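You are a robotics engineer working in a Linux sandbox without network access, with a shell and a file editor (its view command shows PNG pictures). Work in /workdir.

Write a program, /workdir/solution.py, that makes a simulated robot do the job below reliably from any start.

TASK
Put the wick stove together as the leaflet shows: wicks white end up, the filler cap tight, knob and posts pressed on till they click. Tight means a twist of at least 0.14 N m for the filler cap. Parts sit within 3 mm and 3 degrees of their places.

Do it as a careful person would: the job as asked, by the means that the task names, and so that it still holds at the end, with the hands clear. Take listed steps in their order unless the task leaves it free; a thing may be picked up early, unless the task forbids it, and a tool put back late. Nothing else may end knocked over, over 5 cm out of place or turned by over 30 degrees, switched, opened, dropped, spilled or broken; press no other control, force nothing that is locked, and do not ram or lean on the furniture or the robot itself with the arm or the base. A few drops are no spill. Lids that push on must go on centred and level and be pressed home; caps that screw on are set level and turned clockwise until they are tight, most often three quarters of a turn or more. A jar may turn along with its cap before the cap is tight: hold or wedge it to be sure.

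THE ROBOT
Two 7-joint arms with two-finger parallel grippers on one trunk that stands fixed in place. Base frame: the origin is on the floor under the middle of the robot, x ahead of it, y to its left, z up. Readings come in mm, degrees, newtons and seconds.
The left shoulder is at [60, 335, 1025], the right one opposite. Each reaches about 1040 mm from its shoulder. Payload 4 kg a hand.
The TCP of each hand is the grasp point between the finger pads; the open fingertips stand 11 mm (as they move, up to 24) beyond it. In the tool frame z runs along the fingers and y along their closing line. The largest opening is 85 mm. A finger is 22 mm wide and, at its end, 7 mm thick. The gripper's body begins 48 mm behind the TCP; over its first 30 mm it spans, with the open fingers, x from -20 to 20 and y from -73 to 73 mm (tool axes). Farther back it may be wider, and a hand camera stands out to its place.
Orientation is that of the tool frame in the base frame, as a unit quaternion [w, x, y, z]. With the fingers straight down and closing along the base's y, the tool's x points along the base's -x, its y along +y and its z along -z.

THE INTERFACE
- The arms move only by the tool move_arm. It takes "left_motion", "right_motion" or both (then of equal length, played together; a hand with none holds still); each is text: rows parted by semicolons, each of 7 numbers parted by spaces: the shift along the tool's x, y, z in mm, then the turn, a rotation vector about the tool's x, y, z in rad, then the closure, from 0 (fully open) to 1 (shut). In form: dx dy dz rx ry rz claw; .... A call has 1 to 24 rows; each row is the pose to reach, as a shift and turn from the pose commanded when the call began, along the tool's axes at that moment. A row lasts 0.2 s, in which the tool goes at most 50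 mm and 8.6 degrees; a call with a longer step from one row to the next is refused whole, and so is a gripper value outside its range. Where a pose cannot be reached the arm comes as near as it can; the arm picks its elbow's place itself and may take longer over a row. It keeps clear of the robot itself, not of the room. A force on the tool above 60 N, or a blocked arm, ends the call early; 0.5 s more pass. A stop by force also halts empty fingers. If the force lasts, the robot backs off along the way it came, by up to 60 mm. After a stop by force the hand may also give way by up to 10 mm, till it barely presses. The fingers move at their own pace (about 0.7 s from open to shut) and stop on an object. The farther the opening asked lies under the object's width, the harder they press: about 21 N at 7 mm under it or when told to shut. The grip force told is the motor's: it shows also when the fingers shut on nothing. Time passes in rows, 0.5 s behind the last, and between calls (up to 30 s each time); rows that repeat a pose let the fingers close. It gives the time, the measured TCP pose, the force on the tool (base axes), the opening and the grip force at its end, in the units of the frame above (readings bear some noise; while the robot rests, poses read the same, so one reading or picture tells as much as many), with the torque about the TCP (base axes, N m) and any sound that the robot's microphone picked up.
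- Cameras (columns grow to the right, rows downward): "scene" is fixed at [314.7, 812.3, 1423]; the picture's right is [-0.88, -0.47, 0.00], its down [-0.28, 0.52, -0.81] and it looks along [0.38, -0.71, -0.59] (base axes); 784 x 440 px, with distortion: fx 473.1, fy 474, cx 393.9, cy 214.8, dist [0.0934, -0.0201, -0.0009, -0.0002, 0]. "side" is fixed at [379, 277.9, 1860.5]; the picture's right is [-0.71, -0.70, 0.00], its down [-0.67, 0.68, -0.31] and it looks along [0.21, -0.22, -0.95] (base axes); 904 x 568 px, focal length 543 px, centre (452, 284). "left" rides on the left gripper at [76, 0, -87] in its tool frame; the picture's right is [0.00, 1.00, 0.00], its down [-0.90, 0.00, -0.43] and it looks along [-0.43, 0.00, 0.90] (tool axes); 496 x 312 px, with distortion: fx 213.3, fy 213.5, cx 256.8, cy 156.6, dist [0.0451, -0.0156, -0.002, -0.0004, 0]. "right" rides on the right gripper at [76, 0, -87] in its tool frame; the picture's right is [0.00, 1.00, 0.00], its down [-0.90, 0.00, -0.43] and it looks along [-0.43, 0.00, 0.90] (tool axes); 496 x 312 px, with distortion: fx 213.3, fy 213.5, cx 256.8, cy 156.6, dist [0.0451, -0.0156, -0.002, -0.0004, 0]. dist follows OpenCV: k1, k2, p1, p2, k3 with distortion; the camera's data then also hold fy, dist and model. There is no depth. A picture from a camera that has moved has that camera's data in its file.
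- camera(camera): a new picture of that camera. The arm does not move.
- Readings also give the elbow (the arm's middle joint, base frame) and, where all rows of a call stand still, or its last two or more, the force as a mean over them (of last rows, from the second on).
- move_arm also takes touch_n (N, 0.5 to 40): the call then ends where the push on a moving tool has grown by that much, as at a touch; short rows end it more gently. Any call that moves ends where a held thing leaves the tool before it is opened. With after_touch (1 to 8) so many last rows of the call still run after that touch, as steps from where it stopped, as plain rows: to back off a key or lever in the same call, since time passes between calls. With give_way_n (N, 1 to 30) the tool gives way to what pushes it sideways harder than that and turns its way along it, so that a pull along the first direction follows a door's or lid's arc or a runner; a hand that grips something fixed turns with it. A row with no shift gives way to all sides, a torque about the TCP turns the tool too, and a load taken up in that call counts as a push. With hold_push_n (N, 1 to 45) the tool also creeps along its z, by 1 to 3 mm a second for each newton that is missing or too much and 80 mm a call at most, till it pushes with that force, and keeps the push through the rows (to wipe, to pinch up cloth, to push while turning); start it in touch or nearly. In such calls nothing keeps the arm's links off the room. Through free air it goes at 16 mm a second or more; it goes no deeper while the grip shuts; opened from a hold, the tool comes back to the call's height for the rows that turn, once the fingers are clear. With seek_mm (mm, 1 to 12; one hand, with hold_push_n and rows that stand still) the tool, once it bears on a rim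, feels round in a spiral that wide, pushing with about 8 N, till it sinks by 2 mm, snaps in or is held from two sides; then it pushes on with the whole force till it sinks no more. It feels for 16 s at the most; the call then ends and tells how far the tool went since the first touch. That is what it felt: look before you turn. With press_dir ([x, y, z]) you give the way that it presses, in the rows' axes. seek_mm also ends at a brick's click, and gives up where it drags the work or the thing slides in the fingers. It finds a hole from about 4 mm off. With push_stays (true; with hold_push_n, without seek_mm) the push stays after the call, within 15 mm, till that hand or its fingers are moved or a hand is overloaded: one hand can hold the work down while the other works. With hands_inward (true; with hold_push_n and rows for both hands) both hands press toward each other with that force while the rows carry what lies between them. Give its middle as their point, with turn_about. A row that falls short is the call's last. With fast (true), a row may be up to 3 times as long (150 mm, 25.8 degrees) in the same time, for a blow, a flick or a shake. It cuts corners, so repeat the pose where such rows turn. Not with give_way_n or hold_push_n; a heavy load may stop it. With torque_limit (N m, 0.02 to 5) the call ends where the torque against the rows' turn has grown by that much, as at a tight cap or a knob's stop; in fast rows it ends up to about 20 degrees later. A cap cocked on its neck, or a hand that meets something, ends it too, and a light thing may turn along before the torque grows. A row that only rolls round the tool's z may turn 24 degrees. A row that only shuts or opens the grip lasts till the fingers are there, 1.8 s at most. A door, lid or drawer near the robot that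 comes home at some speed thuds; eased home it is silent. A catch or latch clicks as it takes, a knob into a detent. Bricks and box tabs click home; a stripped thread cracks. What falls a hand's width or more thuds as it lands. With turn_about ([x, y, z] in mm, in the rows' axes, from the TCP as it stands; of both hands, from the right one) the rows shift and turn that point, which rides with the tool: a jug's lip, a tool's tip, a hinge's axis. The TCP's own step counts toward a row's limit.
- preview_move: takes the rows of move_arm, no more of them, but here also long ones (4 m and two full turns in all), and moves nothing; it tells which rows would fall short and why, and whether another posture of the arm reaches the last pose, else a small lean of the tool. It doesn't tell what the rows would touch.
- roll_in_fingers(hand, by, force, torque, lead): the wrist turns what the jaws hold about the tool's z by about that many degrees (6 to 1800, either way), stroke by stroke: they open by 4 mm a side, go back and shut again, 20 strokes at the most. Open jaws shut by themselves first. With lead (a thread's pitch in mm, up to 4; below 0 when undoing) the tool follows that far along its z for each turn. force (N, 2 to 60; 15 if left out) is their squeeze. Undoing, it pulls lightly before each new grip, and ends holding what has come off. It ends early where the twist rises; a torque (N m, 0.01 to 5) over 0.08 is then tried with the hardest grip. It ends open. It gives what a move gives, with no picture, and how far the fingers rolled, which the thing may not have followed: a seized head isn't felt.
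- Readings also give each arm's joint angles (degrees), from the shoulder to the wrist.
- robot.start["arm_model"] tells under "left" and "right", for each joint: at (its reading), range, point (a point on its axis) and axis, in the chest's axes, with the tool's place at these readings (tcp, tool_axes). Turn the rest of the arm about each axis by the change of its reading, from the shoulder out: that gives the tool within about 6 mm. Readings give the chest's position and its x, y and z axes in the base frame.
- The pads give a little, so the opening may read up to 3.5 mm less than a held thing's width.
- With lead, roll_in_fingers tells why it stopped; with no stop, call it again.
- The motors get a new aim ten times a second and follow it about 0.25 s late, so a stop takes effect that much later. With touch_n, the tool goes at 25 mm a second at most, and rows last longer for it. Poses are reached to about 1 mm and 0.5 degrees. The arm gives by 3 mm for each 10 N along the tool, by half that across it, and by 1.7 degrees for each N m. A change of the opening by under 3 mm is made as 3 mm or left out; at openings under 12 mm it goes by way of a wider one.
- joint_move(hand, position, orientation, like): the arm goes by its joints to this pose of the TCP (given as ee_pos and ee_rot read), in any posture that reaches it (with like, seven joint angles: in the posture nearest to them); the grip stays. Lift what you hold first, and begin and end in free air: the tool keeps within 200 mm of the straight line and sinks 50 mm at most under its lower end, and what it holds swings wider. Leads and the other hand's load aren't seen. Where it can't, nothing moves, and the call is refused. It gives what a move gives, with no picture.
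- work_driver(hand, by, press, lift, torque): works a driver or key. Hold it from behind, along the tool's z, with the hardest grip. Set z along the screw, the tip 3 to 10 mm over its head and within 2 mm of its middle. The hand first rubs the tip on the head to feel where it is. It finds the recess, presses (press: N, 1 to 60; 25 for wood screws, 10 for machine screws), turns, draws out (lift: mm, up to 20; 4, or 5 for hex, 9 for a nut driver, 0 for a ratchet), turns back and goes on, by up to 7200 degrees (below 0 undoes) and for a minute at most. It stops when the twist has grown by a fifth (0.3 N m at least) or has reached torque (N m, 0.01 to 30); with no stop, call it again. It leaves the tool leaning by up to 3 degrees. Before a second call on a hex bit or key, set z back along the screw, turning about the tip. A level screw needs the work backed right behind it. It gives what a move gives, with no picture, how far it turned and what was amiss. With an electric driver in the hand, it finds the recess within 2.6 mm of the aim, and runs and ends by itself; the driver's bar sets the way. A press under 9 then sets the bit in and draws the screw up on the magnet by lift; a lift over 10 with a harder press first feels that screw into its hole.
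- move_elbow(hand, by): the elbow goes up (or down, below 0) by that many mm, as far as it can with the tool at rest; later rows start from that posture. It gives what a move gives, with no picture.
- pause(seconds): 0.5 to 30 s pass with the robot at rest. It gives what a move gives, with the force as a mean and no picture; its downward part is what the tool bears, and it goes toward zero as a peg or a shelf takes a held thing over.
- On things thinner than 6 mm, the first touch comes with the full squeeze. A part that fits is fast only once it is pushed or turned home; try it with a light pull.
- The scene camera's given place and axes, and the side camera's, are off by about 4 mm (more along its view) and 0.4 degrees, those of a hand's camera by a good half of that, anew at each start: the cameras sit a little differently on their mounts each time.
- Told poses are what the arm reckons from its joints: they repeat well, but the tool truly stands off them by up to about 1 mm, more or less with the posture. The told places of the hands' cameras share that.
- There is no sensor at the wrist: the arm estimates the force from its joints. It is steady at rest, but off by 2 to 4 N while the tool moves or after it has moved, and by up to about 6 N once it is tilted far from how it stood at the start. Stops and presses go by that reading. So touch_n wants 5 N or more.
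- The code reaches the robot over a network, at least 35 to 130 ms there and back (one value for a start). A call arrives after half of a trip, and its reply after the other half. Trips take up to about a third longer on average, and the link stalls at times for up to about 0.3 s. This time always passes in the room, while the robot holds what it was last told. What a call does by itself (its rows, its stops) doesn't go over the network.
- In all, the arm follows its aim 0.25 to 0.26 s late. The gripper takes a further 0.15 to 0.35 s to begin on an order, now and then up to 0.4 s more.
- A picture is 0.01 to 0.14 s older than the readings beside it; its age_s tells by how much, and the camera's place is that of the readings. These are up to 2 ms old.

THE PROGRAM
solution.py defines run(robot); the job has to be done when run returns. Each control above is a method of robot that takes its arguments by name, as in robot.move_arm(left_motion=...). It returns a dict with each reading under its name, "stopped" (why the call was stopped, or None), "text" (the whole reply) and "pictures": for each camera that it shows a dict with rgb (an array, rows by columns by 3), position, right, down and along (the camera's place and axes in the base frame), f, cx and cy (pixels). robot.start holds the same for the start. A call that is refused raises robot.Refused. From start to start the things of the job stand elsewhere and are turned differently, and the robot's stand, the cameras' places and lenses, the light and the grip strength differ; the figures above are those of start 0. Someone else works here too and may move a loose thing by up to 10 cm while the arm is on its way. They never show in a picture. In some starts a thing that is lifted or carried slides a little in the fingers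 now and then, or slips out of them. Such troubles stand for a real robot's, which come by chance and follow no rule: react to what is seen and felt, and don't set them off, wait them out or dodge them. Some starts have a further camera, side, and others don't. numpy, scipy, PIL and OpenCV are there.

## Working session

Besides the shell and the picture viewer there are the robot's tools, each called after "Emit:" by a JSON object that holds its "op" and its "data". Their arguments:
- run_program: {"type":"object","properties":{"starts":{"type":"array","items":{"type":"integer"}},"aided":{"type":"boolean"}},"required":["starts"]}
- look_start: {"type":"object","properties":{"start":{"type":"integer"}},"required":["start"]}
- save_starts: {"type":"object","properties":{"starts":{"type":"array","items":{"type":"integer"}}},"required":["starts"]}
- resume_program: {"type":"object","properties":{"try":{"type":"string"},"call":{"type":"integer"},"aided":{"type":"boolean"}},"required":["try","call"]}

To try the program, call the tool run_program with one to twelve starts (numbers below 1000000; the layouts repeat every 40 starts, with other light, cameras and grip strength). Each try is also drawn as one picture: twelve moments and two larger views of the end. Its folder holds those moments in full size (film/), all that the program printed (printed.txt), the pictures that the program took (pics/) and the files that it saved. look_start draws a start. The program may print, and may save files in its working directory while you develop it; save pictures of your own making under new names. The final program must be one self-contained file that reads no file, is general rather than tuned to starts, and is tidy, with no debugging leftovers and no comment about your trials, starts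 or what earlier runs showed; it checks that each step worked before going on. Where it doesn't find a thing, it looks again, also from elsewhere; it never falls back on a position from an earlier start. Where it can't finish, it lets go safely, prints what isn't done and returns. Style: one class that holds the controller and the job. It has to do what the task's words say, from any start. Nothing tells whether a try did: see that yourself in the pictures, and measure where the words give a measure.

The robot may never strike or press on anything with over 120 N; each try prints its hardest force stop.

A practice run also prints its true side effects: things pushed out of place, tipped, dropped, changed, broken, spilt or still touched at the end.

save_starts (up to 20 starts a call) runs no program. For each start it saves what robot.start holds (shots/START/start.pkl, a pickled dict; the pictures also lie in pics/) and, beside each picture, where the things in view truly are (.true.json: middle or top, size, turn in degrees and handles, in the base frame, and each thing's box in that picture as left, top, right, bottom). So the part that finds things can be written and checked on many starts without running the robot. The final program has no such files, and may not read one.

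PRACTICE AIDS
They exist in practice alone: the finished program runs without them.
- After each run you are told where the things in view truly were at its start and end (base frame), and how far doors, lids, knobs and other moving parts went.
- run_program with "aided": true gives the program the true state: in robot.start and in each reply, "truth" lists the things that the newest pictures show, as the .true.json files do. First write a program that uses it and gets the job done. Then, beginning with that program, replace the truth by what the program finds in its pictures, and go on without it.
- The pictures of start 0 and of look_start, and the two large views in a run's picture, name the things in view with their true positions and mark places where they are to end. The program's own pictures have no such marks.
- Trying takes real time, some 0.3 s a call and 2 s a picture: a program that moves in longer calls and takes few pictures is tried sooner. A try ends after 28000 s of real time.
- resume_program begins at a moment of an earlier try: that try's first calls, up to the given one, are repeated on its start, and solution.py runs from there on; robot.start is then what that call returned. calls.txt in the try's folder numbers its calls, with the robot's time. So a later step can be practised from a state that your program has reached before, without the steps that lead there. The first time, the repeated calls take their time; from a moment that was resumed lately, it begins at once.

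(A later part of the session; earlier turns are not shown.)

View /workdir/v/a.png

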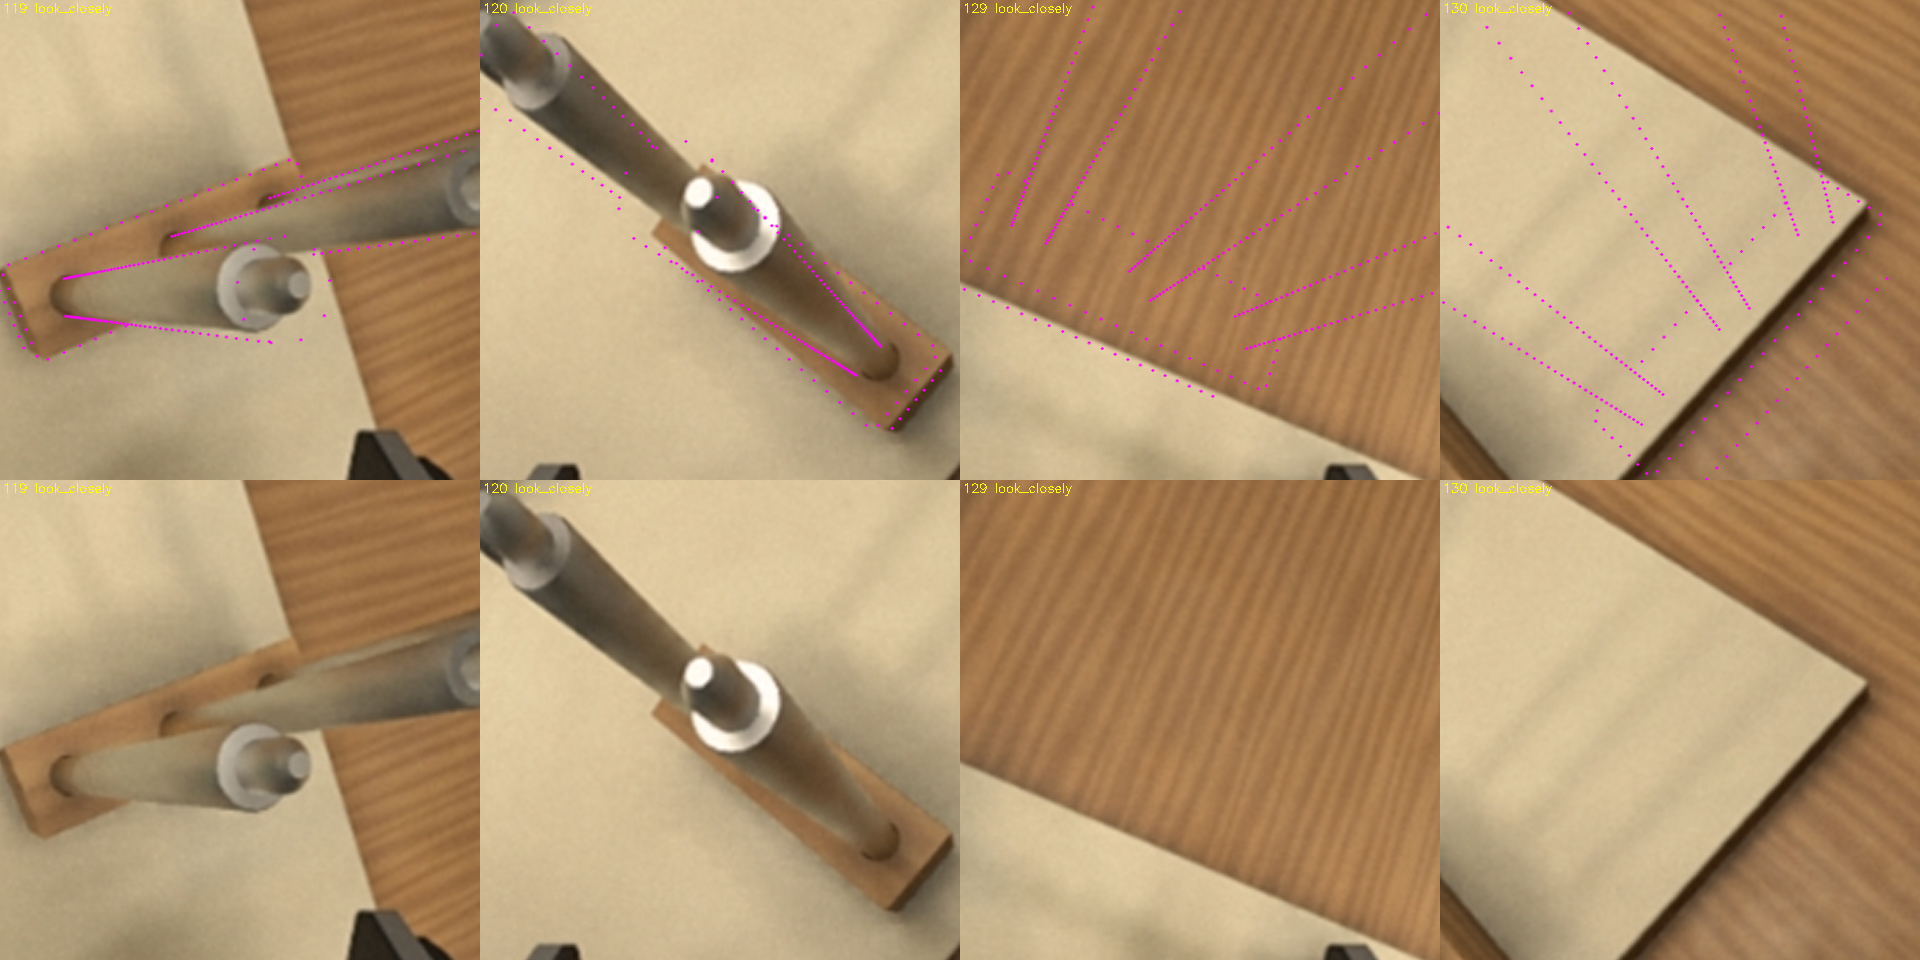

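```bash
cd /workdir && cat src/f_plan.py
```

```text
# ------------------------------------------------------------------ planning

HOVER = 45      # how far behind its grasp a hand takes a last look
MARGIN = 16     # the least gap at which a hand and its load pass things


def room(tools, opening, things, horizon=70):
    """How near the hand comes to any of the things, at each tool pose."""
    hand = hand_model(round(opening))
    return (separation(things, apply(tools, hand.points), horizon) - hand.room).min(-1)


def crowding(gaps):
    """What it costs to pass things at these gaps."""
    return np.where(gaps < 0.6, np.inf, (np.maximum(7 - gaps, 0) / 6) ** 2)


def effort(arm, tools, rise=0):
    """What it costs an arm to reach tool poses and to rise from them."""
    across = np.maximum(-arm.side * tools[..., 1, 3] - 100, 0) / 200
    return (strain(arm.shoulder, tools) + strain(arm.shoulder, shift(z=rise) @ tools)) / 2 + across ** 4


@lru_cache(maxsize=None)
def holds(name):
    """The ways to hold a part: the tool's poses in its frame, with their grips, costs and levers."""
    part, found = make_thing(name, np.eye(4)), []
    for grip in part.shape.grips:
        tip = fingertip(grip.width)
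        pads = [(0, grip.depth), (0, grip.depth / 2), (0, 1)] + [(s * (11 - c), c) for c in (5.5, 3.6, 2.1) for s in (-1, 1)]
        ways = np.array([(anchor, x, depth, pitch, flip) for anchor, (x, depth), pitch, flip in product(
            grip.anchors, pads, range(-180, 180, 15), (0, 180) if grip.x or grip.y else (0,))])
        anchor, x, depth, pitch, flip = ways.T
        tools = (turn(z=grip.yaw) @ shift(grip.x, grip.y, anchor) @ turn(z=flip) @ turn(y=pitch) @ DOWN
                 @ shift(-x, 0, depth - tip))
        heights = np.arange(grip.low, grip.high) + 0.5
        on_pad = apply(inv(tools) @ turn(z=grip.yaw), grid([grip.x], [grip.y], heights))
        touching = (abs(on_pad[..., 0]) <= 11) & (on_pad[..., 2] <= tip)
        contact = np.maximum(touching.sum(1), 0.1)
        cost = (8 / np.minimum(contact, 22) + np.minimum(abs(pitch), 45) / (45 if grip.y else 90)
                + abs(anchor - grip.anchors[0]) / 60 + abs(x) / 25 + (grip.depth - depth) / (10 if grip.y else 40))
        if part.shape.rod:
            slant = angle((tools @ CAMERA)[:, :3, 3], UP)
            cost += part.shape.height / 110 * np.maximum(1 - slant / 12, 0)      # the camera can't see its foot
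        lever = abs(touching @ heights / contact - part.shape.middle[2]) * part.shape.height / 150 / contact
        for k in np.nonzero((contact >= 4) & (room(tools, grip.width + 6, [part]) > 0))[0]:
            found.append(Record(tool=tools[k], grip=grip, cost=cost[k], lever=lever[k]))
    return found


def cheapest(costs, extra):
    """The index with the least total cost, and that cost; `extra` is asked for as few indices as need be."""
    best = None, np.inf
    order = np.argsort(costs)
    for batch in np.split(order, range(6, len(order), 6)):
        batch = batch[costs[batch] < best[1]]
        if not len(batch):
            break
        totals = costs[batch] + extra(batch)
        best = min(best, (batch[totals.argmin()], totals.min()), key=lambda pair: pair[1])
    return best


def squared_up(thing):
    """A thing's pose; if it is round, turned about its axis so that its y is level."""
    if thing.shape.spin:
        return thing.pose
    x, y, _ = thing.pose[2, :3]
    return thing.pose @ turn(z=np.degrees(np.arctan2(y, x)))


def grasp_options(arms, thing, turns, goals, obstacles):
    """For each arm and hold, the tool poses at which a thing may be taken and set down, and what each costs."""
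    shape, ways = thing.shape, holds(thing.name)
    held = np.array([way.tool for way in ways])[:, None]
    tips = np.array([grid([-11, 11], [-way.grip.width / 2 - 4, way.grip.width / 2 + 4], [fingertip(way.grip.width)])
                     for way in ways])[:, None]
    for arm, end in product(arms, [np.eye(4)] + [shape.flip] * shape.reversible):
        pose = squared_up(thing) @ end
        tools = pose @ turns @ held, goals @ held
        costs = [effort(arm, tools[0], HOVER + 15), effort(arm, tools[1], shape.rise + 10)]
        for cost, poses in zip(costs, tools):
            within = np.isfinite(cost)
            cost[within] += np.where(separation(obstacles, apply(poses, tips)[within], 1).min(1) < 0.6, np.inf, 0)
        lean = max(np.hypot(*pose[:2, 2]), np.hypot(*goals[0, :2, 2]))
        for k, way in enumerate(ways):
            base = way.cost + lean * way.lever + 0.3 * arm.parked
            yield Record(bound=base + costs[0][k].min() + costs[1][k].min(), base=base, arm=arm, pose=pose,
                         grip=way.grip, picks=tools[0][k], places=tools[1][k], costs=[cost[k] for cost in costs])


def transfers(arms, thing, target, obstacles, drops):
    """The ways to take a thing and to let it go at one of the heights `drops` over a target, the best first."""
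    turns = turn(z=np.arange(0, 360, thing.shape.spin or 15))
    goals, heights = np.concatenate([target @ turns] * len(drops)), np.repeat(drops, len(turns))
    options = grasp_options(arms, thing, turns, shift(z=heights) @ goals, obstacles)
    backs, ready = shift(z=-np.array([0, HOVER / 2, HOVER])), []
    for option in sorted((option for option in options if option.bound < np.inf), key=lambda one: one.bound)[:300]:
        while ready and ready[0].cost <= option.bound:
            yield ready.pop(0)
        grip, here = option.grip, make_thing(thing.name, option.pose)

        def near_pick(opening):
            return lambda k: np.maximum(
                crowding(room(option.picks[k, None] @ backs, opening, obstacles).min(1)),
                crowding(4 + room(option.picks[k, None] @ backs, opening, [here]).min(1)))

        def near_place(k):
            tools = option.places[k, None]
            path = np.concatenate([tools @ backs, shift(z=np.array([15, 35])) @ tools], 1)
            return crowding(room(path, grip.release, obstacles).min(1))

        (pick, pick_cost), opening = min(
            ((cheapest(option.costs[0] + 0.6 * (spare < 16), near_pick(grip.width + spare)), grip.width + spare)
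             for spare in (16, 9)), key=lambda pair: pair[0][1])
        place, place_cost = cheapest(option.costs[1] + heights / 30, near_place) if pick is not None else (None, 0)
        if place is not None:
            ready.append(Record(cost=option.base + pick_cost + place_cost, arm=option.arm, grip=grip, opening=opening,
                                pose=option.pose, grasp=inv(option.pose) @ option.picks[pick], drop=heights[place],
                                goal=goals[place] @ inv(turns[pick])))
            ready.sort(key=lambda plan: plan.cost)
    yield from ready


def plan_transfer(arms, thing, target, obstacles, drops=(0,)):
    """The best of those ways for which the whole route is within the arm's reach."""
    for plan in islice(transfers(arms, thing, target, obstacles, drops), 12):
        start, goal = plan.pose @ plan.grasp, shift(z=thing.shape.rise) @ plan.goal @ plan.grasp
        load = apply(inv(plan.grasp), thing.shape.points)
        route = plan_route(plan.arm, start, goal, plan.grip.width, load, obstacles)
        if strain(plan.arm.shoulder, route).max() < np.inf:
            return plan
    return None


def plan_look(arms, target, distance, obstacles, slant=30, unlike=(), axis=None):
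    """The arm and tool pose from which to look at the middle of some points.

    The view differs from earlier ones, most from the last, and shows an end of the axis if one is given.
    """
    yaw, pitch, roll = grid(np.arange(0, 360, 15), np.arange(-10, 61, 10), [-20, 0, 20]).T
    tools = turn(z=yaw) @ turn(y=pitch) @ turn(x=roll) @ DOWN
    rays = (tools @ CAMERA)[:, :3, :3] @ unit(np.array([0, -0.14, 1]))
    eyes = target.mean(0) - distance * rays
    tools[:, :3, 3] = eyes - (tools @ CAMERA)[:, :3, 3]
    costs = (angle(rays, -UP) - slant) ** 2 / 400 + abs(roll) / 100 + abs(yaw - 180) / (30 * slant)
    for view, least in zip(unlike[::-1], (50, 30, 30)):
        costs += np.maximum(least - angle(rays, target.mean(0) - view.eye), 0) ** 2 / 200
    if axis is not None:
        costs += 8 * np.maximum(0.55 - abs(rays @ axis), 0)

    def extra(batch):
        shown = [unblocked(target, np.ones(len(target), bool), eye, obstacles).mean() for eye in eyes[batch]]
        return crowding(room(tools[batch], OPEN, obstacles, 90) - 22) + 6 * (1 - np.array(shown))

    (index, cost), arm = min(((cheapest(costs + effort(arm, tools, 40) + 0.8 * arm.parked, extra), arm) for arm in arms),
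                             key=lambda pair: pair[0][1])
    return (arm, tools[index]) if np.isfinite(cost) else None


def plan_showing(arm, pose, obstacles):
    """The nearest place beside a pose at which the hand's camera sees its rod's foot against a plain ground."""
    load = arm.load
    offsets = grid(span(-40, 40, 5), span(-40, 40, 5), [0])
    tool = pose @ inv(load.hold)
    rims = [apply(thing.pose, points) for thing in obstacles for points in [thing.shape.edges[:, :3]] + [
        apply(solid.pose, ring(solid.outer, solid.high)[:, :3]) for solid in thing.shape.solids if solid.round]]
    ray = unit((pose - tool @ arm.mount)[:3, 3])
    gaps = norm(np.cross(np.concatenate(rims) - pose[:3, 3] - offsets[:, None], ray), axis=-1).min(1)
    costs = np.maximum(13 - gaps, 0) / 2 + norm(offsets, axis=1) / 30 + effort(arm, shift(*offsets.T) @ tool).clip(0, 9)

    def extra(batch):
        ways = shift(*(offsets[batch, None] * span(0.2, 1, 0.2)[:, None]).transpose(2, 0, 1))
        gaps = np.minimum(room(ways @ tool, load.grip.width, obstacles), clearance(load.part.shape, ways @ pose, obstacles))
        return crowding(gaps.min(1) - 3).clip(0, 20)

    return shift(*offsets[cheapest(costs, extra)[0]]) @ pose


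def coordinates(arm, tool):
    """A tool pose as place, lean and roll, the roll counted so that the wrist never winds up."""
    lean = swing(-UP, tool[:3, 2])
    x, y, _ = -(inv(lean) @ tool)[:3, 0]
    out = tool[:3, 3] - WRIST * tool[:3, 2] - arm.shoulder
    bearing = np.degrees(np.arctan2(out[1], out[0]))
    return np.r_[tool[:3, 3], rotation_vector(lean)[:2], (np.degrees(np.arctan2(y, x)) - bearing) % 360 + bearing]


def interpolate(arm, waypoints, step, twist=7.5):
    """Tool poses after the first waypoint along all the others, at most `step` mm and `twist` degrees apart."""
    marks = np.array([coordinates(arm, tool) for tool in waypoints])
    legs = np.diff(marks, axis=0)
    reached = np.r_[0, np.cumsum(np.maximum(norm(legs[:, :3], axis=1) / step, norm(legs[:, 3:], axis=1) / twist) + 1e-6)]
    x, y, z, lean_x, lean_y, roll = (np.interp(span(0, reached[-1], 1)[1:], reached, values) for values in marks.T)
    return shift(x, y, z) @ turn(lean_x, lean_y) @ turn(z=roll) @ DOWN


def plan_route(arm, start, goal, opening, load, obstacles, floor=0, margin=MARGIN):
    """Poses from over the start to over the goal that keep hand and load off all things and over the floor."""
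    hand = hand_model(round(opening))
    body, needs = np.concatenate([hand.points, load]), np.r_[hand.room, np.zeros(len(load))] + margin
    ceiling = max(map(top, obstacles))

    def lifted(*detour):
        tools = np.concatenate([[start], interpolate(arm, [start, *detour, goal], 20, 10)])
        points = apply(tools, body)
        lowest = (points[..., 2] - needs).min(1)
        least = np.maximum(floor - lowest, 0)
        lifts = np.maximum(ceiling - lowest, least)
        sinking = lifts > least
        while sinking.any():
            gaps = (separation(obstacles, points[sinking] + lifts[sinking, None, None] * UP, 130) - needs).min(1)
            lifts[sinking] = np.maximum(lifts[sinking] - np.maximum(gaps + 4, 0), least[sinking])
            sinking[sinking] = (gaps > 0) & (lifts[sinking] > least[sinking])
        lifts = ndimage.maximum_filter1d(lifts, 3)
        for first, last in combinations(range(len(lifts)), 2):
            between = slice(first, last + 1)
            lifts[between] = np.maximum(lifts[between], np.linspace(lifts[first], lifts[last], last - first + 1))
        return shift(z=lifts) @ tools

    def cost(tools):
        return tools[:, 2, 3].max() + 1.6 * len(tools) + 40 * strain(arm.shoulder, tools, 8).max()

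    routes = [lifted()]
    climbs = routes[0][:, 2, 3].max() > routes[0][[0, -1], 2, 3].max() + 30
    if (climbs and len(load)) or strain(arm.shoulder, routes[0]).max() > 1:
        direct, aside = interpolate(arm, [start, goal], 25), unit(np.cross(UP, goal[:3, 3] - start[:3, 3]))
        routes += [lifted(shift(*(off * aside)) @ direct[round(part * (len(direct) - 1))])
                   for part, off in product((0.4, 0.8, 1), (-160, -100, 100, 160))]
    return min(routes, key=cost)
```

```bash
cd /workdir && cat src/d_views.py; grep -h -A1 "plan_fitting post" runs/02[2-6]*/log.txt | grep -o "pick ev[0-9.]*\|no longer.*'ev': [0-9.]*" | grep -o "[0-9]\.[0-9]*" | sort | uniq -c
```

```text
# ------------------------------------------------------------------ pictures

def camera_pose(picture):
    return np.r_[np.column_stack([picture[key] for key in ("right", "down", "along", "position")]), [[0, 0, 0, 1]]]


def make_view(picture, pose, tool, opening):
    """An undistorted picture taken from `pose`; `free` marks the pixels that the hand leaves open."""
    height, width = picture["rgb"].shape[:2]
    lens = np.array([[picture["f"], 0, picture["cx"]], [0, picture.get("fy", picture["f"]), picture["cy"]], [0, 0, 1]])
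    x, y = cv2.initUndistortRectifyMap(lens, np.array(picture.get("dist", [0.0] * 5), float), None, lens,
                                       (width, height), cv2.CV_32FC1)
    image = cv2.remap(picture["rgb"].astype(np.float32), x, y, cv2.INTER_CUBIC, borderMode=cv2.BORDER_REPLICATE)
    view = Record(image=image.clip(0, 255), lens=lens, pose=pose, eye=pose[:3, 3], maps={}, before=None,
                  trust=1)
    free = ((x > 3) & (x < width - 4) & (y > 3) & (y < height - 4)).astype(np.uint8)
    if tool is not None:
        for solid in hand_model(round(opening)).fingers:
            pixels = project(view, apply(tool, grid(*zip(solid.low, solid.high))))
            cv2.fillConvexPoly(free, cv2.convexHull(pixels.round().astype(np.int32)), 0)
    view.free = cv2.erode(free, np.ones((3, 3), np.uint8), borderValue=0) > 0
    tone = 85 * np.log(view.image + 80)
    grey = tone.mean(2, keepdims=True)
    view.tone = 0.8 * grey + 2.5 * (tone - grey)
    return view


def project(view, points):
    p = (points - view.eye) @ (view.pose[:3, :3] @ view.lens.T)
    return p[..., :2] / np.maximum(p[..., 2:], 1e-3)


def pixel_index(view, pixels):
    """Row and column of the nearest pixels; what lies outside falls on the border, which is never free."""
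    height, width = view.free.shape
    return ((pixels[..., 1] + 0.5).clip(0, height - 1).astype(int),
            (pixels[..., 0] + 0.5).clip(0, width - 1).astype(int))


def unblocked(points, seen, eye, things):
    """Those of the seen points that no thing hides from the eye."""
    for thing in things:
        back = inv(thing.pose)
        local, origin = apply(back, points), apply(back, eye[None])[0]
        near = seen & (norm(np.cross(unit(local - origin), thing.shape.middle - origin), axis=-1) < thing.shape.radius)
        if near.any():
            seen[near] = ~np.any([hides(solid, local[near], origin[None]) for solid in thing.shape.solids], axis=0)
    return seen


def outline(shape, poses, view, blockers=(), stride=1):
    """A model's edges as a view shows them, for one pose or many."""
    eye = apply(inv(poses), view.eye[None])
    edges = [np.broadcast_to(shape.edges[::stride], poses.shape[:-2] + shape.edges[::stride].shape)]
    for solid in shape.solids:
        if solid.round and solid.colour and solid.high - solid.low > 8:
            side = line((0, 0, solid.low), (0, 0, solid.high), max(3, solid.outer / 8))[::stride]
            x, y, _ = np.moveaxis(eye - solid.pose[:3, 3], -1, 0)
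            bearing = np.degrees(np.arctan2(y, x))
            spread = np.degrees(np.arccos(np.minimum(solid.outer / np.hypot(x, y), 1)))
            for x, y in (polar(solid.outer, bearing - spread), polar(solid.outer, bearing + spread)):
                edges.append(np.stack(np.broadcast_arrays(x + solid.pose[0, 3], y + solid.pose[1, 3], *side.T[2:]), -1))
    edges = np.concatenate(edges, -2)
    points = apply(poses, edges[..., :3])
    pixels = project(view, points)
    steps = 10 * (project(view, apply(poses, edges[..., :3] + 0.1 * edges[..., 3:])) - pixels)
    exposed = unblocked(points, view.free[pixel_index(view, pixels)], view.eye, blockers)
    seen = exposed.copy()
    for solid in shape.solids:
        seen &= ~hides(solid, edges[..., :3], eye)
    normals = unit(steps[..., ::-1] * [1, -1])
    full = norm(edges[..., 3:], axis=-1) * view.lens[0, 0] / norm(eye - shape.middle, axis=-1)
    if shape.plain:
        beyond = normals @ np.swapaxes(pixels, -1, -2) - (normals * pixels).sum(-1, keepdims=True)
        outermost = np.minimum(beyond.max(-1), -beyond.min(-1)) < 0.4
        seen, full = seen & outermost, norm(steps, axis=-1) * outermost
    return Record(points=points, pixels=pixels, normals=normals, seen=seen,
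                  lengths=norm(steps, axis=-1) * seen, exposed=(full * exposed).sum(-1), whole=full.sum(-1))


def nearest_edges(view, pixels, normals, reach):
    """The offsets along the normals at which the picture has an edge, and the edges' contrast."""
    steps = np.arange(-reach - 2.5, reach + 2.51, 0.5)
    profile = 0
    for aside in (-1, 0, 1):
        spots = (pixels + aside * normals[:, ::-1] * [1, -1])[:, None] + steps[:, None] * normals[:, None]
        profile = profile + cv2.remap(view.tone, spots.astype(np.float32), None, cv2.INTER_CUBIC) / 3
    slope = 2 * norm(ndimage.gaussian_filter1d(profile, 1.3, axis=1, order=1), axis=2)
    before, here, after = slope[:, :-2], slope[:, 1:-1], slope[:, 2:]
    steps = steps[1:-1]
    peaks = here * (here >= before) * (here > after) * (abs(steps) <= reach) * np.exp(-0.5 * (steps / reach) ** 2)
    best = np.arange(len(pixels)), peaks.argmax(1)
    bend = np.minimum(before[best] - 2 * here[best] + after[best], -1e-6)
    return steps[best[1]] + (0.25 * (before[best] - after[best]) / bend).clip(-0.5, 0.5), peaks[best]


def fit(things, views, sigma, reaches=(4, 3, 2, 1.5, 1.5), blockers=(), pivot=None):
    """The small common motion of some things that lays their edges on those of the pictures.

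    sigma tells how far they may stray: along and about the axes of `pivot`.
    """
    pivot = shift(*middle(things[0])) if pivot is None else pivot
    axes, stiffness, change = pivot[:3, :3], np.diag(1 / np.square(sigma)), np.zeros(6)
    motion = np.eye(4)
    for reach in reaches:
        slopes, offsets, weights = [np.zeros((0, 6))], [[]], [[]]
        for view, thing in product(views, things):
            edges = outline(thing.shape, motion @ thing.pose, view, [other for other in blockers if other is not thing])
            if not edges.seen.any():
                continue
            points, pixels, normals = edges.points[edges.seen], edges.pixels[edges.seen], edges.normals[edges.seen]
            offset, contrast = nearest_edges(view, pixels, normals, reach)
            pull = np.stack([((project(view, points + 0.1 * axis) - pixels) * normals).sum(1) * 10 for axis in axes.T], 1)
            slopes.append(np.c_[pull, np.radians(np.cross((points - pivot[:3, 3]) @ axes, pull))])
            offsets.append(offset)
            weights.append(contrast ** 2 / (contrast ** 2 + 25) * np.minimum(edges.lengths[edges.seen] / 2, 1))
        slopes, offsets, weights = (np.concatenate(v) for v in (slopes, offsets, weights))
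        offsets = offsets + slopes @ change
        for scale in (reach, reach / 2, reach / 3, reach / 3):
            weighted = slopes.T * weights / (1 + ((offsets - slopes @ change) / scale) ** 2)
            change = np.linalg.solve(weighted @ slopes + stiffness, weighted @ offsets)
        motion = pivot @ shift(*change[:3]) @ turn(*change[3:]) @ inv(pivot)
    return motion


def fitted(shape, pose, views, sigma, **options):
    return fit([Record(shape=shape, pose=pose)], views, sigma, **options) @ pose


def calibrate(pictures, opening):
    """Where a hand's camera truly sits in the tool frame, from the open fingers in its pictures."""
    tip, edges = fingertip(opening), []
    for y in (-opening / 2, opening / 2):
        s = np.sign(y)
        edges += [line((-11, y, tip - 33), (-11, y, tip - 6), 2), line((-7, y, tip), (7, y, tip), 2),
                  line((9.6, y + 2 * s, tip - 1.8), (9.6, y + 5 * s, tip - 1.8), 0.8),
                  line((11, y + 6.5 * s, tip - 5), (11, y + 6.5 * s, tip - 30), 2.5),
                  line((11, y + 2 * s, tip - 37.5), (11, y + 5.5 * s, tip - 37.5), 0.8)]
    views = [make_view(picture, CAMERA, None, opening) for picture in pictures]
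    fingers = Record(solids=[], edges=np.concatenate(edges), middle=np.zeros(3), plain=False)
    return inv(fitted(fingers, np.eye(4), views, [3] * 3 + [0.1] * 3, pivot=CAMERA,
                      reaches=(12, 10, 8, 6, 4, 3, 2, 1.5, 1.2, 1.2))) @ CAMERA
      2 0.03
      1 0.04
      1 0.1
      1 0.11
      1 0.12
      3 0.13
      6 0.14
      6 0.15
     15 0.16
     12 0.17
      7 0.18
     16 0.19
      8 0.2
      4 0.21
      4 0.22
      5 0.23
      3 0.24
      2 0.25
      6 0.26
      1 0.27
      2 0.28
      3 0.29
      2 0.3
      1 0.31
      4 0.32
      3 0.33
      3 0.34
      2 0.35
      1 0.36
      2 0.37
      1 0.38
      1 0.41
      1 0.45
      1 0.47
```

```bash
cd /workdir && for f in runs/02[0-6]*/log.txt; do awk -v f=$f '/locate post rack/{p=1} /locate pan/{p=0} p&&/find_in_holes|TROUBLE/{print f": "$0}' $f; done | grep -v 026_start57 | cut -c6-150; grep -B6 -A6 "seen on its seat" runs/026_start78/log.txt
```

```text
020_start11/log.txt: 445/101 TROUBLE bring>insert>travel it slipped out of the fingers {'ev': 0.23, 's': 0.24}
020_start11/log.txt: 451/103   find_in_holes True {'ev': 0.33, 's': 0.24} cpu12
020_start11/log.txt: 517/114 TROUBLE bring>insert it slipped out of the fingers {'ev': 0.21, 's': 0.24}
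020_start11/log.txt: 523/116   find_in_holes False {'ev': 0.05, 's': 0.24}
020_start11/log.txt: 547/126 TROUBLE bring>locate it isn't where it seemed to be {'ev': 0.05, 's': 0.15}
020_start11/log.txt: 547/126   find_in_holes False {'ev': 0.05, 's': 0.15}
020_start11/log.txt: 571/136 TROUBLE bring>locate it isn't where it seemed to be {'ev': 0.05, 's': 0.16}
020_start11/log.txt: 578/138   find_in_holes False {'ev': 0.04, 's': 0.16}
020_start11/log.txt: 605/149 TROUBLE bring>pick it is no longer in its place {'ev': 0.02, 's': 0.17}
020_start11/log.txt: 612/151   find_in_holes False {'ev': 0.06, 's': 0.17}
020_start11/log.txt: 638/162 TROUBLE bring>pick it is no longer in its place {'ev': 0.05, 's': 0.14}
020_start11/log.txt: 645/164   find_in_holes False {'ev': 0.05, 's': 0.14}
020_start11/log.txt: 673/175 TROUBLE bring>pick it is no longer in its place {'ev': 0.05, 's': 0.16}
020_start11/log.txt: 680/177   find_in_holes False {'ev': 0.05, 's': 0.16}
020_start11/log.txt: 707/188 TROUBLE bring>pick it is no longer in its place {'ev': 0.04, 's': 0.16}
020_start11/log.txt: 713/190   find_in_holes False {'ev': 0.05, 's': 0.16}
020_start11/log.txt: 740/201 TROUBLE bring>pick it is no longer in its place {'ev': 0.02, 's': 0.15}
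020_start11/log.txt: 747/203   find_in_holes False {'ev': 0.05, 's': 0.15}
020_start11/log.txt: 774/214 TROUBLE bring>pick it is no longer in its place {'ev': 0.08, 's': 0.15}
020_start27/log.txt: 488/108 TROUBLE bring>confirm it can't be seen on its seat {'ev': 0.11, 's': 0.25}
020_start27/log.txt: 492/110   find_in_holes True {'ev': 0.35, 's': 0.25}
020_start5/log.txt: 499/115 TROUBLE bring>confirm it can't be seen on its seat {'ev': 0.11, 's': 0.26}
020_start5/log.txt: 503/117   find_in_holes True {'ev': 0.35, 's': 0.26}
020_start5/log.txt: 552/127 TROUBLE bring>locate it isn't where it seemed to be {'ev': 0.2, 's': 0.1}
021_start11/log.txt: 456/101 TROUBLE bring>insert>travel the arm didn't get there {'ev': 0.24, 's': 0.25}
021_start11/log.txt: 457/101 TROUBLE empty_hands>travel it slipped out of the fingers {'ev': 0.24, 's': 0.25}
021_start11/log.txt: 457/101   find_in_holes False {'ev': 0.24, 's': 0.25}
021_start11/log.txt: 568/120 TROUBLE bring>insert it doesn't go onto its seat {'ev': 0.21, 's': 0.74}
021_start11/log.txt: 570/120 TROUBLE empty_hands>travel the hand met something on its way {'ev': 0.21, 's': 0.74}
021_start11/log.txt: 578/122   find_in_holes False {'ev': 0.01, 's': 0.74}
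021_start14/log.txt: 514/117 TROUBLE bring>confirm it can't be seen on its seat {'ev': 0.06, 's': 0.25}
021_start14/log.txt: 519/119   find_in_holes False {'ev': 0.03, 's': 0.25}
021_start18/log.txt: 580/130 TROUBLE bring>insert it doesn't go onto its seat {'ev': 0.16, 's': 0.23}
021_start18/log.txt: 590/132   find_in_holes False {'ev': 0.02, 's': 0.23}
021_start18/log.txt: 626/143   find_in_holes False {'ev': 0.21, 's': 0.59}
021_start18/log.txt: 735/162 TROUBLE bring>insert it doesn't go onto its seat {'ev': 0.22, 's': 0.79}
021_start18/log.txt: 736/162 TROUBLE empty_hands>travel it slipped out of the fingers {'ev': 0.22, 's': 0.79}
021_start18/log.txt: 736/162   find_in_holes False {'ev': 0.22, 's': 0.79}
021_start18/log.txt: 772/173   find_in_holes False {'ev': 0.28, 's': 0.64}
021_start2/log.txt: 457/103 TROUBLE bring>insert>travel the arm didn't get there {'ev': 0.29, 's': 0.26}
021_start2/log.txt: 458/103 TROUBLE empty_hands>travel the arm didn't get there {'ev': 0.29, 's': 0.26}
021_start2/log.txt: 466/105   find_in_holes False {'ev': 0.01, 's': 0.26}
021_start2/log.txt: 490/115 TROUBLE bring>locate it isn't where it seemed to be {'ev': 0.01, 's': 0.13}
021_start2/log.txt: 555/120 TROUBLE bring>insert it doesn't go onto its seat {'ev': 0.27, 's': 0.13}
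021_start2/log.txt: 571/122   find_in_holes False {'ev': 0.02, 's': 0.13}
021_start2/log.txt: 602/133 TROUBLE bring>pick it is no longer in its place {'ev': 0.12, 's': 0.2}
021_start2/log.txt: 613/134 TROUBLE bring>insert>travel the arm didn't get there {'ev': 0.33, 's': 0.2}
021_start2/log.txt: 626/136   find_in_holes True {'ev': 0.02, 's': 0.2}
021_start2/log.txt: 636/137 TROUBLE bring>insert>travel the arm didn't get there {'ev': 0.34, 's': 0.2}
021_start2/log.txt: 649/139   find_in_holes False {'ev': 0.02, 's': 0.2}
021_start2/log.txt: 679/150 TROUBLE bring>pick it is no longer in its place {'ev': 0.11, 's': 0.25}
021_start2/log.txt: 684/152   find_in_holes False {'ev': 0.03, 's': 0.25}
021_start2/log.txt: 718/163 TROUBLE bring>pick the fingers missed it {'ev': 0.21, 's': 0.22}
021_start2/log.txt: 726/165   find_in_holes False {'ev': 0.02, 's': 0.22}
021_start2/log.txt: 758/176 TROUBLE bring>insert>travel it slipped out of the fingers {'ev': 0.24, 's': 0.2}
022_start2/log.txt: 555/126 TROUBLE bring>insert>travel it slipped out of the fingers {'ev': 0.16, 's': 0.29}
022_start2/log.txt: 555/126   find_in_holes False {'ev': 0.16, 's': 0.29}
022_start22/log.txt: 493/112 TROUBLE bring>insert>travel the arm didn't get there {'ev': 0.12, 's': 0.22}
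022_start22/log.txt: 502/114   find_in_holes True {'ev': 0.39, 's': 0.22}
022_start22/log.txt: 509/115 TROUBLE bring>insert>travel the arm didn't get there {'ev': 0.13, 's': 0.22}
022_start22/log.txt: 518/117   find_in_holes True {'ev': 0.34, 's': 0.22}
022_start22/log.txt: 525/118 TROUBLE bring>insert>travel the arm didn't get there {'ev': 0.14, 's': 0.22}
022_start22/log.txt: 577/128   find_in_holes True {'ev': 0.37, 's': 0.22}
022_start23/log.txt: 520/115 TROUBLE bring>insert>travel the arm didn't get there {'ev': 0.29, 's': 0.32}
022_start23/log.txt: 530/117   find_in_holes True {'ev': 0.35, 's': 0.32}
022_start8/log.txt: 514/116 TROUBLE bring>insert>travel it slipped out of the fingers {'ev': 0.22, 's': 0.23}
022_start8/log.txt: 519/118   find_in_holes True {'ev': 0.33, 's': 0.23}
023_start68/log.txt: 469/101 TROUBLE bring>insert>travel it slipped out of the fingers {'ev': 0.14, 's': 0.21}
023_start68/log.txt: 469/101   find_in_holes False {'ev': 0.14, 's': 0.21}
023_start68/log.txt: 491/111 TROUBLE bring>locate it isn't where it seemed to be {'ev': 0.14, 's': 0.12}
023_start68/log.txt: 495/113   find_in_holes False {'ev': 0.03, 's': 0.12}
023_start68/log.txt: 519/123 TROUBLE bring>locate it isn't where it seemed to be {'ev': 0.03, 's': 0.15}
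023_start68/log.txt: 528/124 TROUBLE bring>insert>travel the arm didn't get there {'ev': 0.17, 's': 0.15}
023_start68/log.txt: 538/126   find_in_holes True {'ev': 0.03, 's': 0.15}
023_start68/log.txt: 546/127 TROUBLE bring>insert>travel the arm didn't get there {'ev': 0.17, 's': 0.15}
023_start68/log.txt: 556/129   find_in_holes True {'ev': 0.02, 's': 0.15}
023_start68/log.txt: 564/130 TROUBLE bring>insert>travel the arm didn't get there {'ev': 0.19, 's': 0.15}
023_start68/log.txt: 578/131 TROUBLE bring>insert>travel the arm didn't get there {'ev': 0.19, 's': 0.15}
023_start68/log.txt: 588/133   find_in_holes True {'ev': 0.3, 's': 0.15}
023_start68/log.txt: 596/134 TROUBLE bring>insert>travel the arm didn't get there {'ev': 0.16, 's': 0.15}
023_start68/log.txt: 606/136   find_in_holes True {'ev': 0.3, 's': 0.15}
023_start68/log.txt: 614/137 TROUBLE bring>insert>travel it slipped out of the fingers {'ev': 0.16, 's': 0.15}
024_start106/log.txt: 1228/194 TROUBLE bring>insert>travel the arm didn't get there {'ev': 0.13, 's': 0.23}
024_start106/log.txt: 1237/196   find_in_holes True {'ev': 0.3, 's': 0.23}
024_start74/log.txt: 578/132 TROUBLE bring>insert>travel it slipped out of the fingers {'ev': 0.21, 's': 0.29}
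024_start74/log.txt: 578/132   find_in_holes False {'ev': 0.21, 's': 0.29}
024_start75/log.txt: 574/137 TROUBLE bring>pick it is no longer in its place {'ev': 0.11, 's': 0.33}
024_start75/log.txt: 582/139   find_in_holes True {'ev': 0.32, 's': 0.33}
026_start50/log.txt: 529/129 TROUBLE bring>pick it is no longer in its place {'ev': 0.1, 's': 0.22}
026_start50/log.txt: 535/131   find_in_holes True {'ev': 0.34, 's': 0.22}
205/35 locate wick rack [-160.2  235.8   32. ] T0 {'ev': 0.21, 's': 0.34} 
224/43  plan_fitting wick left c1.5 w7.6/23.6 pitch0 at[ 0.   0.  70.2] drop18
232/44  pick ev0.55 moved[ 0.   0.4 -0.2] w7.9 f30.8 err[0.1 0.3 0. ] T1/0
237/45    sight hold[-0.5 -0.1  0.4]r[ 0.1 -0.7  0. ] err[-0.   0.8  0.1] T1/0
240/46   register [0.5 0.2 0.1]r[-0.  -0.1  0.1] err[ 0.3  0.7 -0.6] T0/1
243/46    tap False z80.8 F[-0.7, 0.9, 2.5]
246/47 TROUBLE bring>confirm it can't be seen on its seat {'ev': 0.11, 's': 0.34}
251/49   find_in_holes True {'ev': 0.06, 's': 0.34}
251/49  locate wick [35.2 14.4 94. ] T0 {'ev': 0.06, 's': 0.34} err[0.2 0.7 0.2] T0/0
251/49  plan_fitting wick left c1.2 w7.6/23.6 pitch0 at[ 0.   0.  74.7] drop10
257/50  pick ev0.48 moved[ 0.3  0.5 -0.1] w7.9 f30.5 err[0.3 0.3 0.1] T0/0
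261/51    sight hold[-0.7 -0.1  0.5]r[ 0.1 -0.9  0. ] err[-0.5  0.7 -0.1] T1/0
264/52   register [0.1 0.2 0.2]r[ 0.1 -0.1  0.1] err[ 0.2  0.6 -0.6] T0/2
```

```bash
cd /workdir && cat src/a_geo.py src/c_robot.py; cat build.sh ed.py; awk 'length>120{print FILENAME":"FNR": "length}' src/*.py
```

```text
"""Put the wick stove together with two arms and their hand cameras.

Every thing is a rigid model made of tubes and boxes. The same models serve to
find the things in the pictures and to keep the hands clear of them. Lengths
are in mm, angles in degrees, and a pose is a 4 x 4 matrix in the base frame.
"""
from contextlib import suppress
from functools import lru_cache
from itertools import combinations, islice, product
from types import SimpleNamespace as Record

import cv2
import numpy as np
from numpy.linalg import inv, norm
from scipy import ndimage
from scipy.spatial.transform import Rotation


# ------------------------------------------------------------------ poses

def shift(x=0, y=0, z=0):
    """Pure translation(s); the arguments broadcast."""
    v = np.stack(np.broadcast_arrays(x, y, z), -1)
    pose = np.tile(np.eye(4), v.shape[:-1] + (1, 1))
    pose[..., :3, 3] = v
    return pose


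def turn(x=0, y=0, z=0):
    """Pure rotation(s) by a rotation vector; the arguments broadcast."""
    v = np.stack(np.broadcast_arrays(x, y, z), -1).astype(float)
    pose = np.tile(np.eye(4), v.shape[:-1] + (1, 1))
    matrices = Rotation.from_rotvec(v.reshape(-1, 3), degrees=True).as_matrix()
    pose[..., :3, :3] = matrices.reshape(v.shape[:-1] + (3, 3))
    return pose


def apply(pose, points):
    return points @ np.swapaxes(pose[..., :3, :3], -1, -2) + pose[..., None, :3, 3]


def unit(v):
    return v / (norm(v, axis=-1, keepdims=True) + 1e-9)


def angle(a, b):
    return np.degrees(np.arccos(np.clip((unit(a) * unit(b)).sum(-1), -1, 1)))


def rotation_vector(pose):
    return Rotation.from_matrix(pose[..., :3, :3]).as_rotvec(degrees=True)


def swing(a, b):
    """The shortest rotation(s) from direction a to direction b."""
    v = unit(np.cross(a, b) + [1e-7, 0, 0]) * angle(a, b)[..., None]
    return turn(*np.moveaxis(v, -1, 0))


def polar(radius, degrees):
    return radius * np.cos(np.radians(degrees)), radius * np.sin(np.radians(degrees))


def grid(*axes):
    return np.stack(np.meshgrid(*axes, indexing="ij"), -1).reshape(-1, len(axes))


def span(low, high, step):
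    return np.linspace(low, high, int(np.ceil((high - low) / step)) + 1)


def directions(step):
    """Unit vectors all round, about `step` degrees apart, with straight up, level and straight down among them."""
    return np.array([(*polar(across, a), up) for up, across in zip(*polar(1, np.arange(0, 181, step)))
                     for a in np.linspace(0, 360, max(1, round(360 * across / step)), endpoint=False)])


UP = np.array([0, 0, 1.0])
DOWN = turn(y=180)      # the tool with its fingers straight down


# ------------------------------------------------------------------ solids

def tube(outer, low, high, inner=0, at=(0, 0), colour=None):
    return Record(round=True, inner=inner, outer=outer, low=low, high=high,
                  pose=shift(*at), back=shift(-at[0], -at[1]), colour=colour)


def box(xs, ys, zs, yaw=0, colour=None):
    low, high = np.sort([xs, ys, zs], axis=1).T
    return Record(round=False, low=low, high=high, pose=turn(z=yaw), back=turn(z=-yaw), colour=colour)


def skin(solid, step, inset=False):
    """Points all over a solid's surface, about `step` apart, or just under it."""
    cut = inset * np.minimum(2, (solid.high - solid.low) / 3)
    low, high = solid.low + cut, solid.high - cut
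    if solid.round:
        outer = solid.outer - inset * min(2, (solid.outer - solid.inner) / 2)
        rings = [(r, z) for r in span(solid.inner, outer, step) for z in span(low, high, step)
                 if r == outer or z in (low, high)]
        points = np.array([(*polar(r, a), z) for r, z in rings
                           for a in np.arange(0, 360, 360 / np.ceil(1 + 6.3 * r / step))])
    else:
        points = grid(*(span(a, b, step) for a, b in zip(low, high)))
        points = points[((points == low) | (points == high)).any(1)]
    return apply(solid.pose, points)


def distance(solid, points):
    """Signed distance of points from a solid."""
    x, y, z = apply(solid.back, points).T
    if solid.round:
        r = np.hypot(x, y)
        radial = np.maximum(r - solid.outer, solid.inner - r) if solid.inner else r - solid.outer
        out = np.array([radial, np.maximum(solid.low - z, z - solid.high)])
    else:
        out = np.array([np.maximum(a - v, v - b) for v, a, b in zip((x, y, z), solid.low, solid.high)])
    return norm(np.maximum(out, 0), axis=0) + np.minimum(out.max(0), 0)


def hides(solid, points, eye, slack=0.4):
    """Whether a solid lies between points and the eye."""
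    p = apply(solid.back, points)
    d = apply(solid.back, eye) - p + 1e-9
    axes = slice(2, 3) if solid.round else slice(0, 3)
    t0, t1 = ((face - p[..., axes]) / d[..., axes] for face in (solid.low + slack, solid.high - slack))
    enter, leave = np.minimum(t0, t1).max(-1).clip(0), np.maximum(t0, t1).min(-1).clip(None, 1)
    if not solid.round:
        return enter < leave
    nearest = np.clip(-(p[..., 0] * d[..., 0] + p[..., 1] * d[..., 1]) / (d[..., 0] ** 2 + d[..., 1] ** 2),
                      enter, leave)
    r = [np.hypot(p[..., 0] + t * d[..., 0], p[..., 1] + t * d[..., 1]) for t in (nearest, enter, leave)]
    return (enter < leave) & (r[0] < solid.outer - slack) & (np.maximum(r[1], r[2]) > solid.inner + slack)


def separation(things, points, horizon=70):
    """Signed distance of points from the nearest of some things, up to the horizon."""
    flat = points.reshape(-1, 3)
    gaps = np.full(len(flat), float(horizon))
    low, high = flat.min(0, initial=np.inf), flat.max(0, initial=-np.inf)
    for thing in things:
        centre, reach = middle(thing), thing.shape.radius + horizon
        if norm(centre - centre.clip(low, high)) < reach:
            near = ((flat - centre) ** 2).sum(1) < reach ** 2
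            local = apply(inv(thing.pose), flat[near])
            gaps[near] = np.min([gaps[near]] + [distance(solid, local) for solid in thing.shape.solids], axis=0)
    return gaps.reshape(points.shape[:-1])


def middle(thing):
    return apply(thing.pose, thing.shape.middle[None])[0]


def bottom(thing):
    return apply(thing.pose, thing.shape.points)[:, 2].min()


def top(thing):
    return apply(thing.pose, thing.shape.points)[:, 2].max()


# ------------------------------------------------------------------ the robot

HANDS = ("left", "right")
OPEN = 85.0
UPPER_ARM, FOREARM, WRIST = 420.8, 314.3, 310.0
CAMERA = shift(75.7, 0, -87) @ turn(y=-25.5) @ turn(z=90)      # nominal, in the tool frame


def fingertip(opening):
    """How far the fingertips stand beyond the TCP."""
    return np.sqrt(57.49 ** 2 - (opening / 2 - 5.7) ** 2) - 33.3


@lru_cache(maxsize=None)
def hand_model(opening):
    """The hand's solids, and points on it with the room that each one needs."""
    h, tip = opening / 2, fingertip(opening)
    fingers, bulk = [], []
    for s in (-1, 1):
        fingers += [box((-11, 11), (s * h, s * (h + 7)), (tip - 8, tip)),
                    box((-11, 11), (s * h, s * (h + 13)), (tip - 38, tip - 6))]
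        bulk += [box((-18, 18), (s * (h + 2), s * (h + 32)), (tip - 55, tip - 38)),
                 box((-16, 16), (s * (2 + 0.4 * h), s * (58 + 0.4 * h)), (-90, tip - 55))]
    bulk += [box((-20, 20), (-40, 40), (-100, -48)), box((20, 100), (-15, 15), (-115, -83)),
             box((-56, -30), (-20, 20), (-118, -82)), box((35, 82), (-47, 47), (-166, -138))]
    wrist = grid([0], [0], span(-WRIST, -135, 20))
    groups = [(skin(s, 4.5), 0) for s in fingers] + [(skin(s, 13), 4) for s in bulk] + [(wrist, 54)]
    return Record(fingers=fingers + bulk[:4], points=np.concatenate([p for p, _ in groups]),
                  room=np.concatenate([np.full(len(p), room) for p, room in groups]))


def arm_posture(shoulder, tools):
    """Wrist and elbow of the arm with its elbow up, for tool poses."""
    wrist = tools[..., :3, 3] - WRIST * tools[..., :3, 2]
    length = norm(wrist - shoulder, axis=-1, keepdims=True)
    out = (wrist - shoulder) / length
    along = (UPPER_ARM ** 2 - FOREARM ** 2 + length ** 2) / (2 * length)
    rise = np.sqrt(np.maximum(UPPER_ARM ** 2 - along ** 2, 0))
    return wrist, shoulder + along * out + rise * unit(UP - out * out[..., 2:])


def strain(shoulder, tools, beyond=np.inf):
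    """How awkward tool poses are for the arm: 0 is easy, `beyond` or more is out of reach."""
    wrist, elbow = arm_posture(shoulder, tools)
    length, pointing = norm(wrist - shoulder, axis=-1), tools[..., :3, 2]
    bend = angle(wrist - elbow, pointing)
    roll = angle(np.cross(pointing, wrist - elbow), tools[..., :3, 1])
    cost = 0
    for value, easy, limit in ((length, 640, 722), (length, 400, 310), (bend, 92, 112), (bend, 45, 18),
                               (roll, 80, 140), (angle(pointing, -UP), 20, 62)):
        excess = np.maximum((value - easy) / (limit - easy), 0)
        cost = cost + np.where(excess > 1, beyond * np.maximum(excess, 1) ** 4, excess ** 2)
    return cost
#!/bin/sh
cd /workdir
if [ "$1" = final ]; then cat src/*.py > solution.py; else cat src/*.py h_dev.py > solution.py; fi
python -c "import ast;ast.parse(open('solution.py').read())" && wc -l solution.py
"""helpers to edit the sources"""
import re
def sub(f,a,b,n=1):
    p='/workdir/'+(f if '.' in f else [x for x in __import__('glob').glob('src/*.py',root_dir='/workdir') if x.startswith('src/'+f)][0]); s=open(p).read()
    assert s.count(a)>=1,('missing',a[:60]); assert n==0 or s.count(a)==n,('count',s.count(a),a[:60])
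    open(p,'w').write(s.replace(a,b))
def redef(f,name,new):
    """replace a function or method (with what follows up to the next def at the same or lower indent)"""
    p='/workdir/'+[x for x in __import__('glob').glob('src/*.py',root_dir='/workdir') if x.startswith('src/'+f)][0]; s=open(p).read()
    m=re.search(r'^( *)(@[\w()=]+\n *)?def '+name+r'\(',s,re.M); ind=len(m.group(1)); lines=s[m.start():].split('\n'); k=2 if m.group(2) else 1
    while k<len(lines) and (not lines[k].strip() or len(lines[k])-len(lines[k].lstrip())>ind): k+=1
    while not lines[k-1].strip(): k-=1
    old='\n'.join(lines[:k]); rest=s[m.start()+len(old):]
    if not new: rest=rest.lstrip('\n')
    open(p,'w').write(s[:m.start()]+new.strip('\n')+rest)
src/b_models.py:122: 124
src/d_views.py:115: 122
src/e_search.py:10: 124
src/e_search.py:148: 128
src/e_search.py:300: 131
src/f_plan.py:32: 125
src/f_plan.py:158: 121
src/f_plan.py:176: 124
src/f_plan.py:195: 121
src/g_job.py:160: 125
src/g_job.py:222: 122
src/g_job.py:313: 121
src/g_job.py:491: 121
src/g_job.py:562: 123
src/g_job.py:611: 124
```

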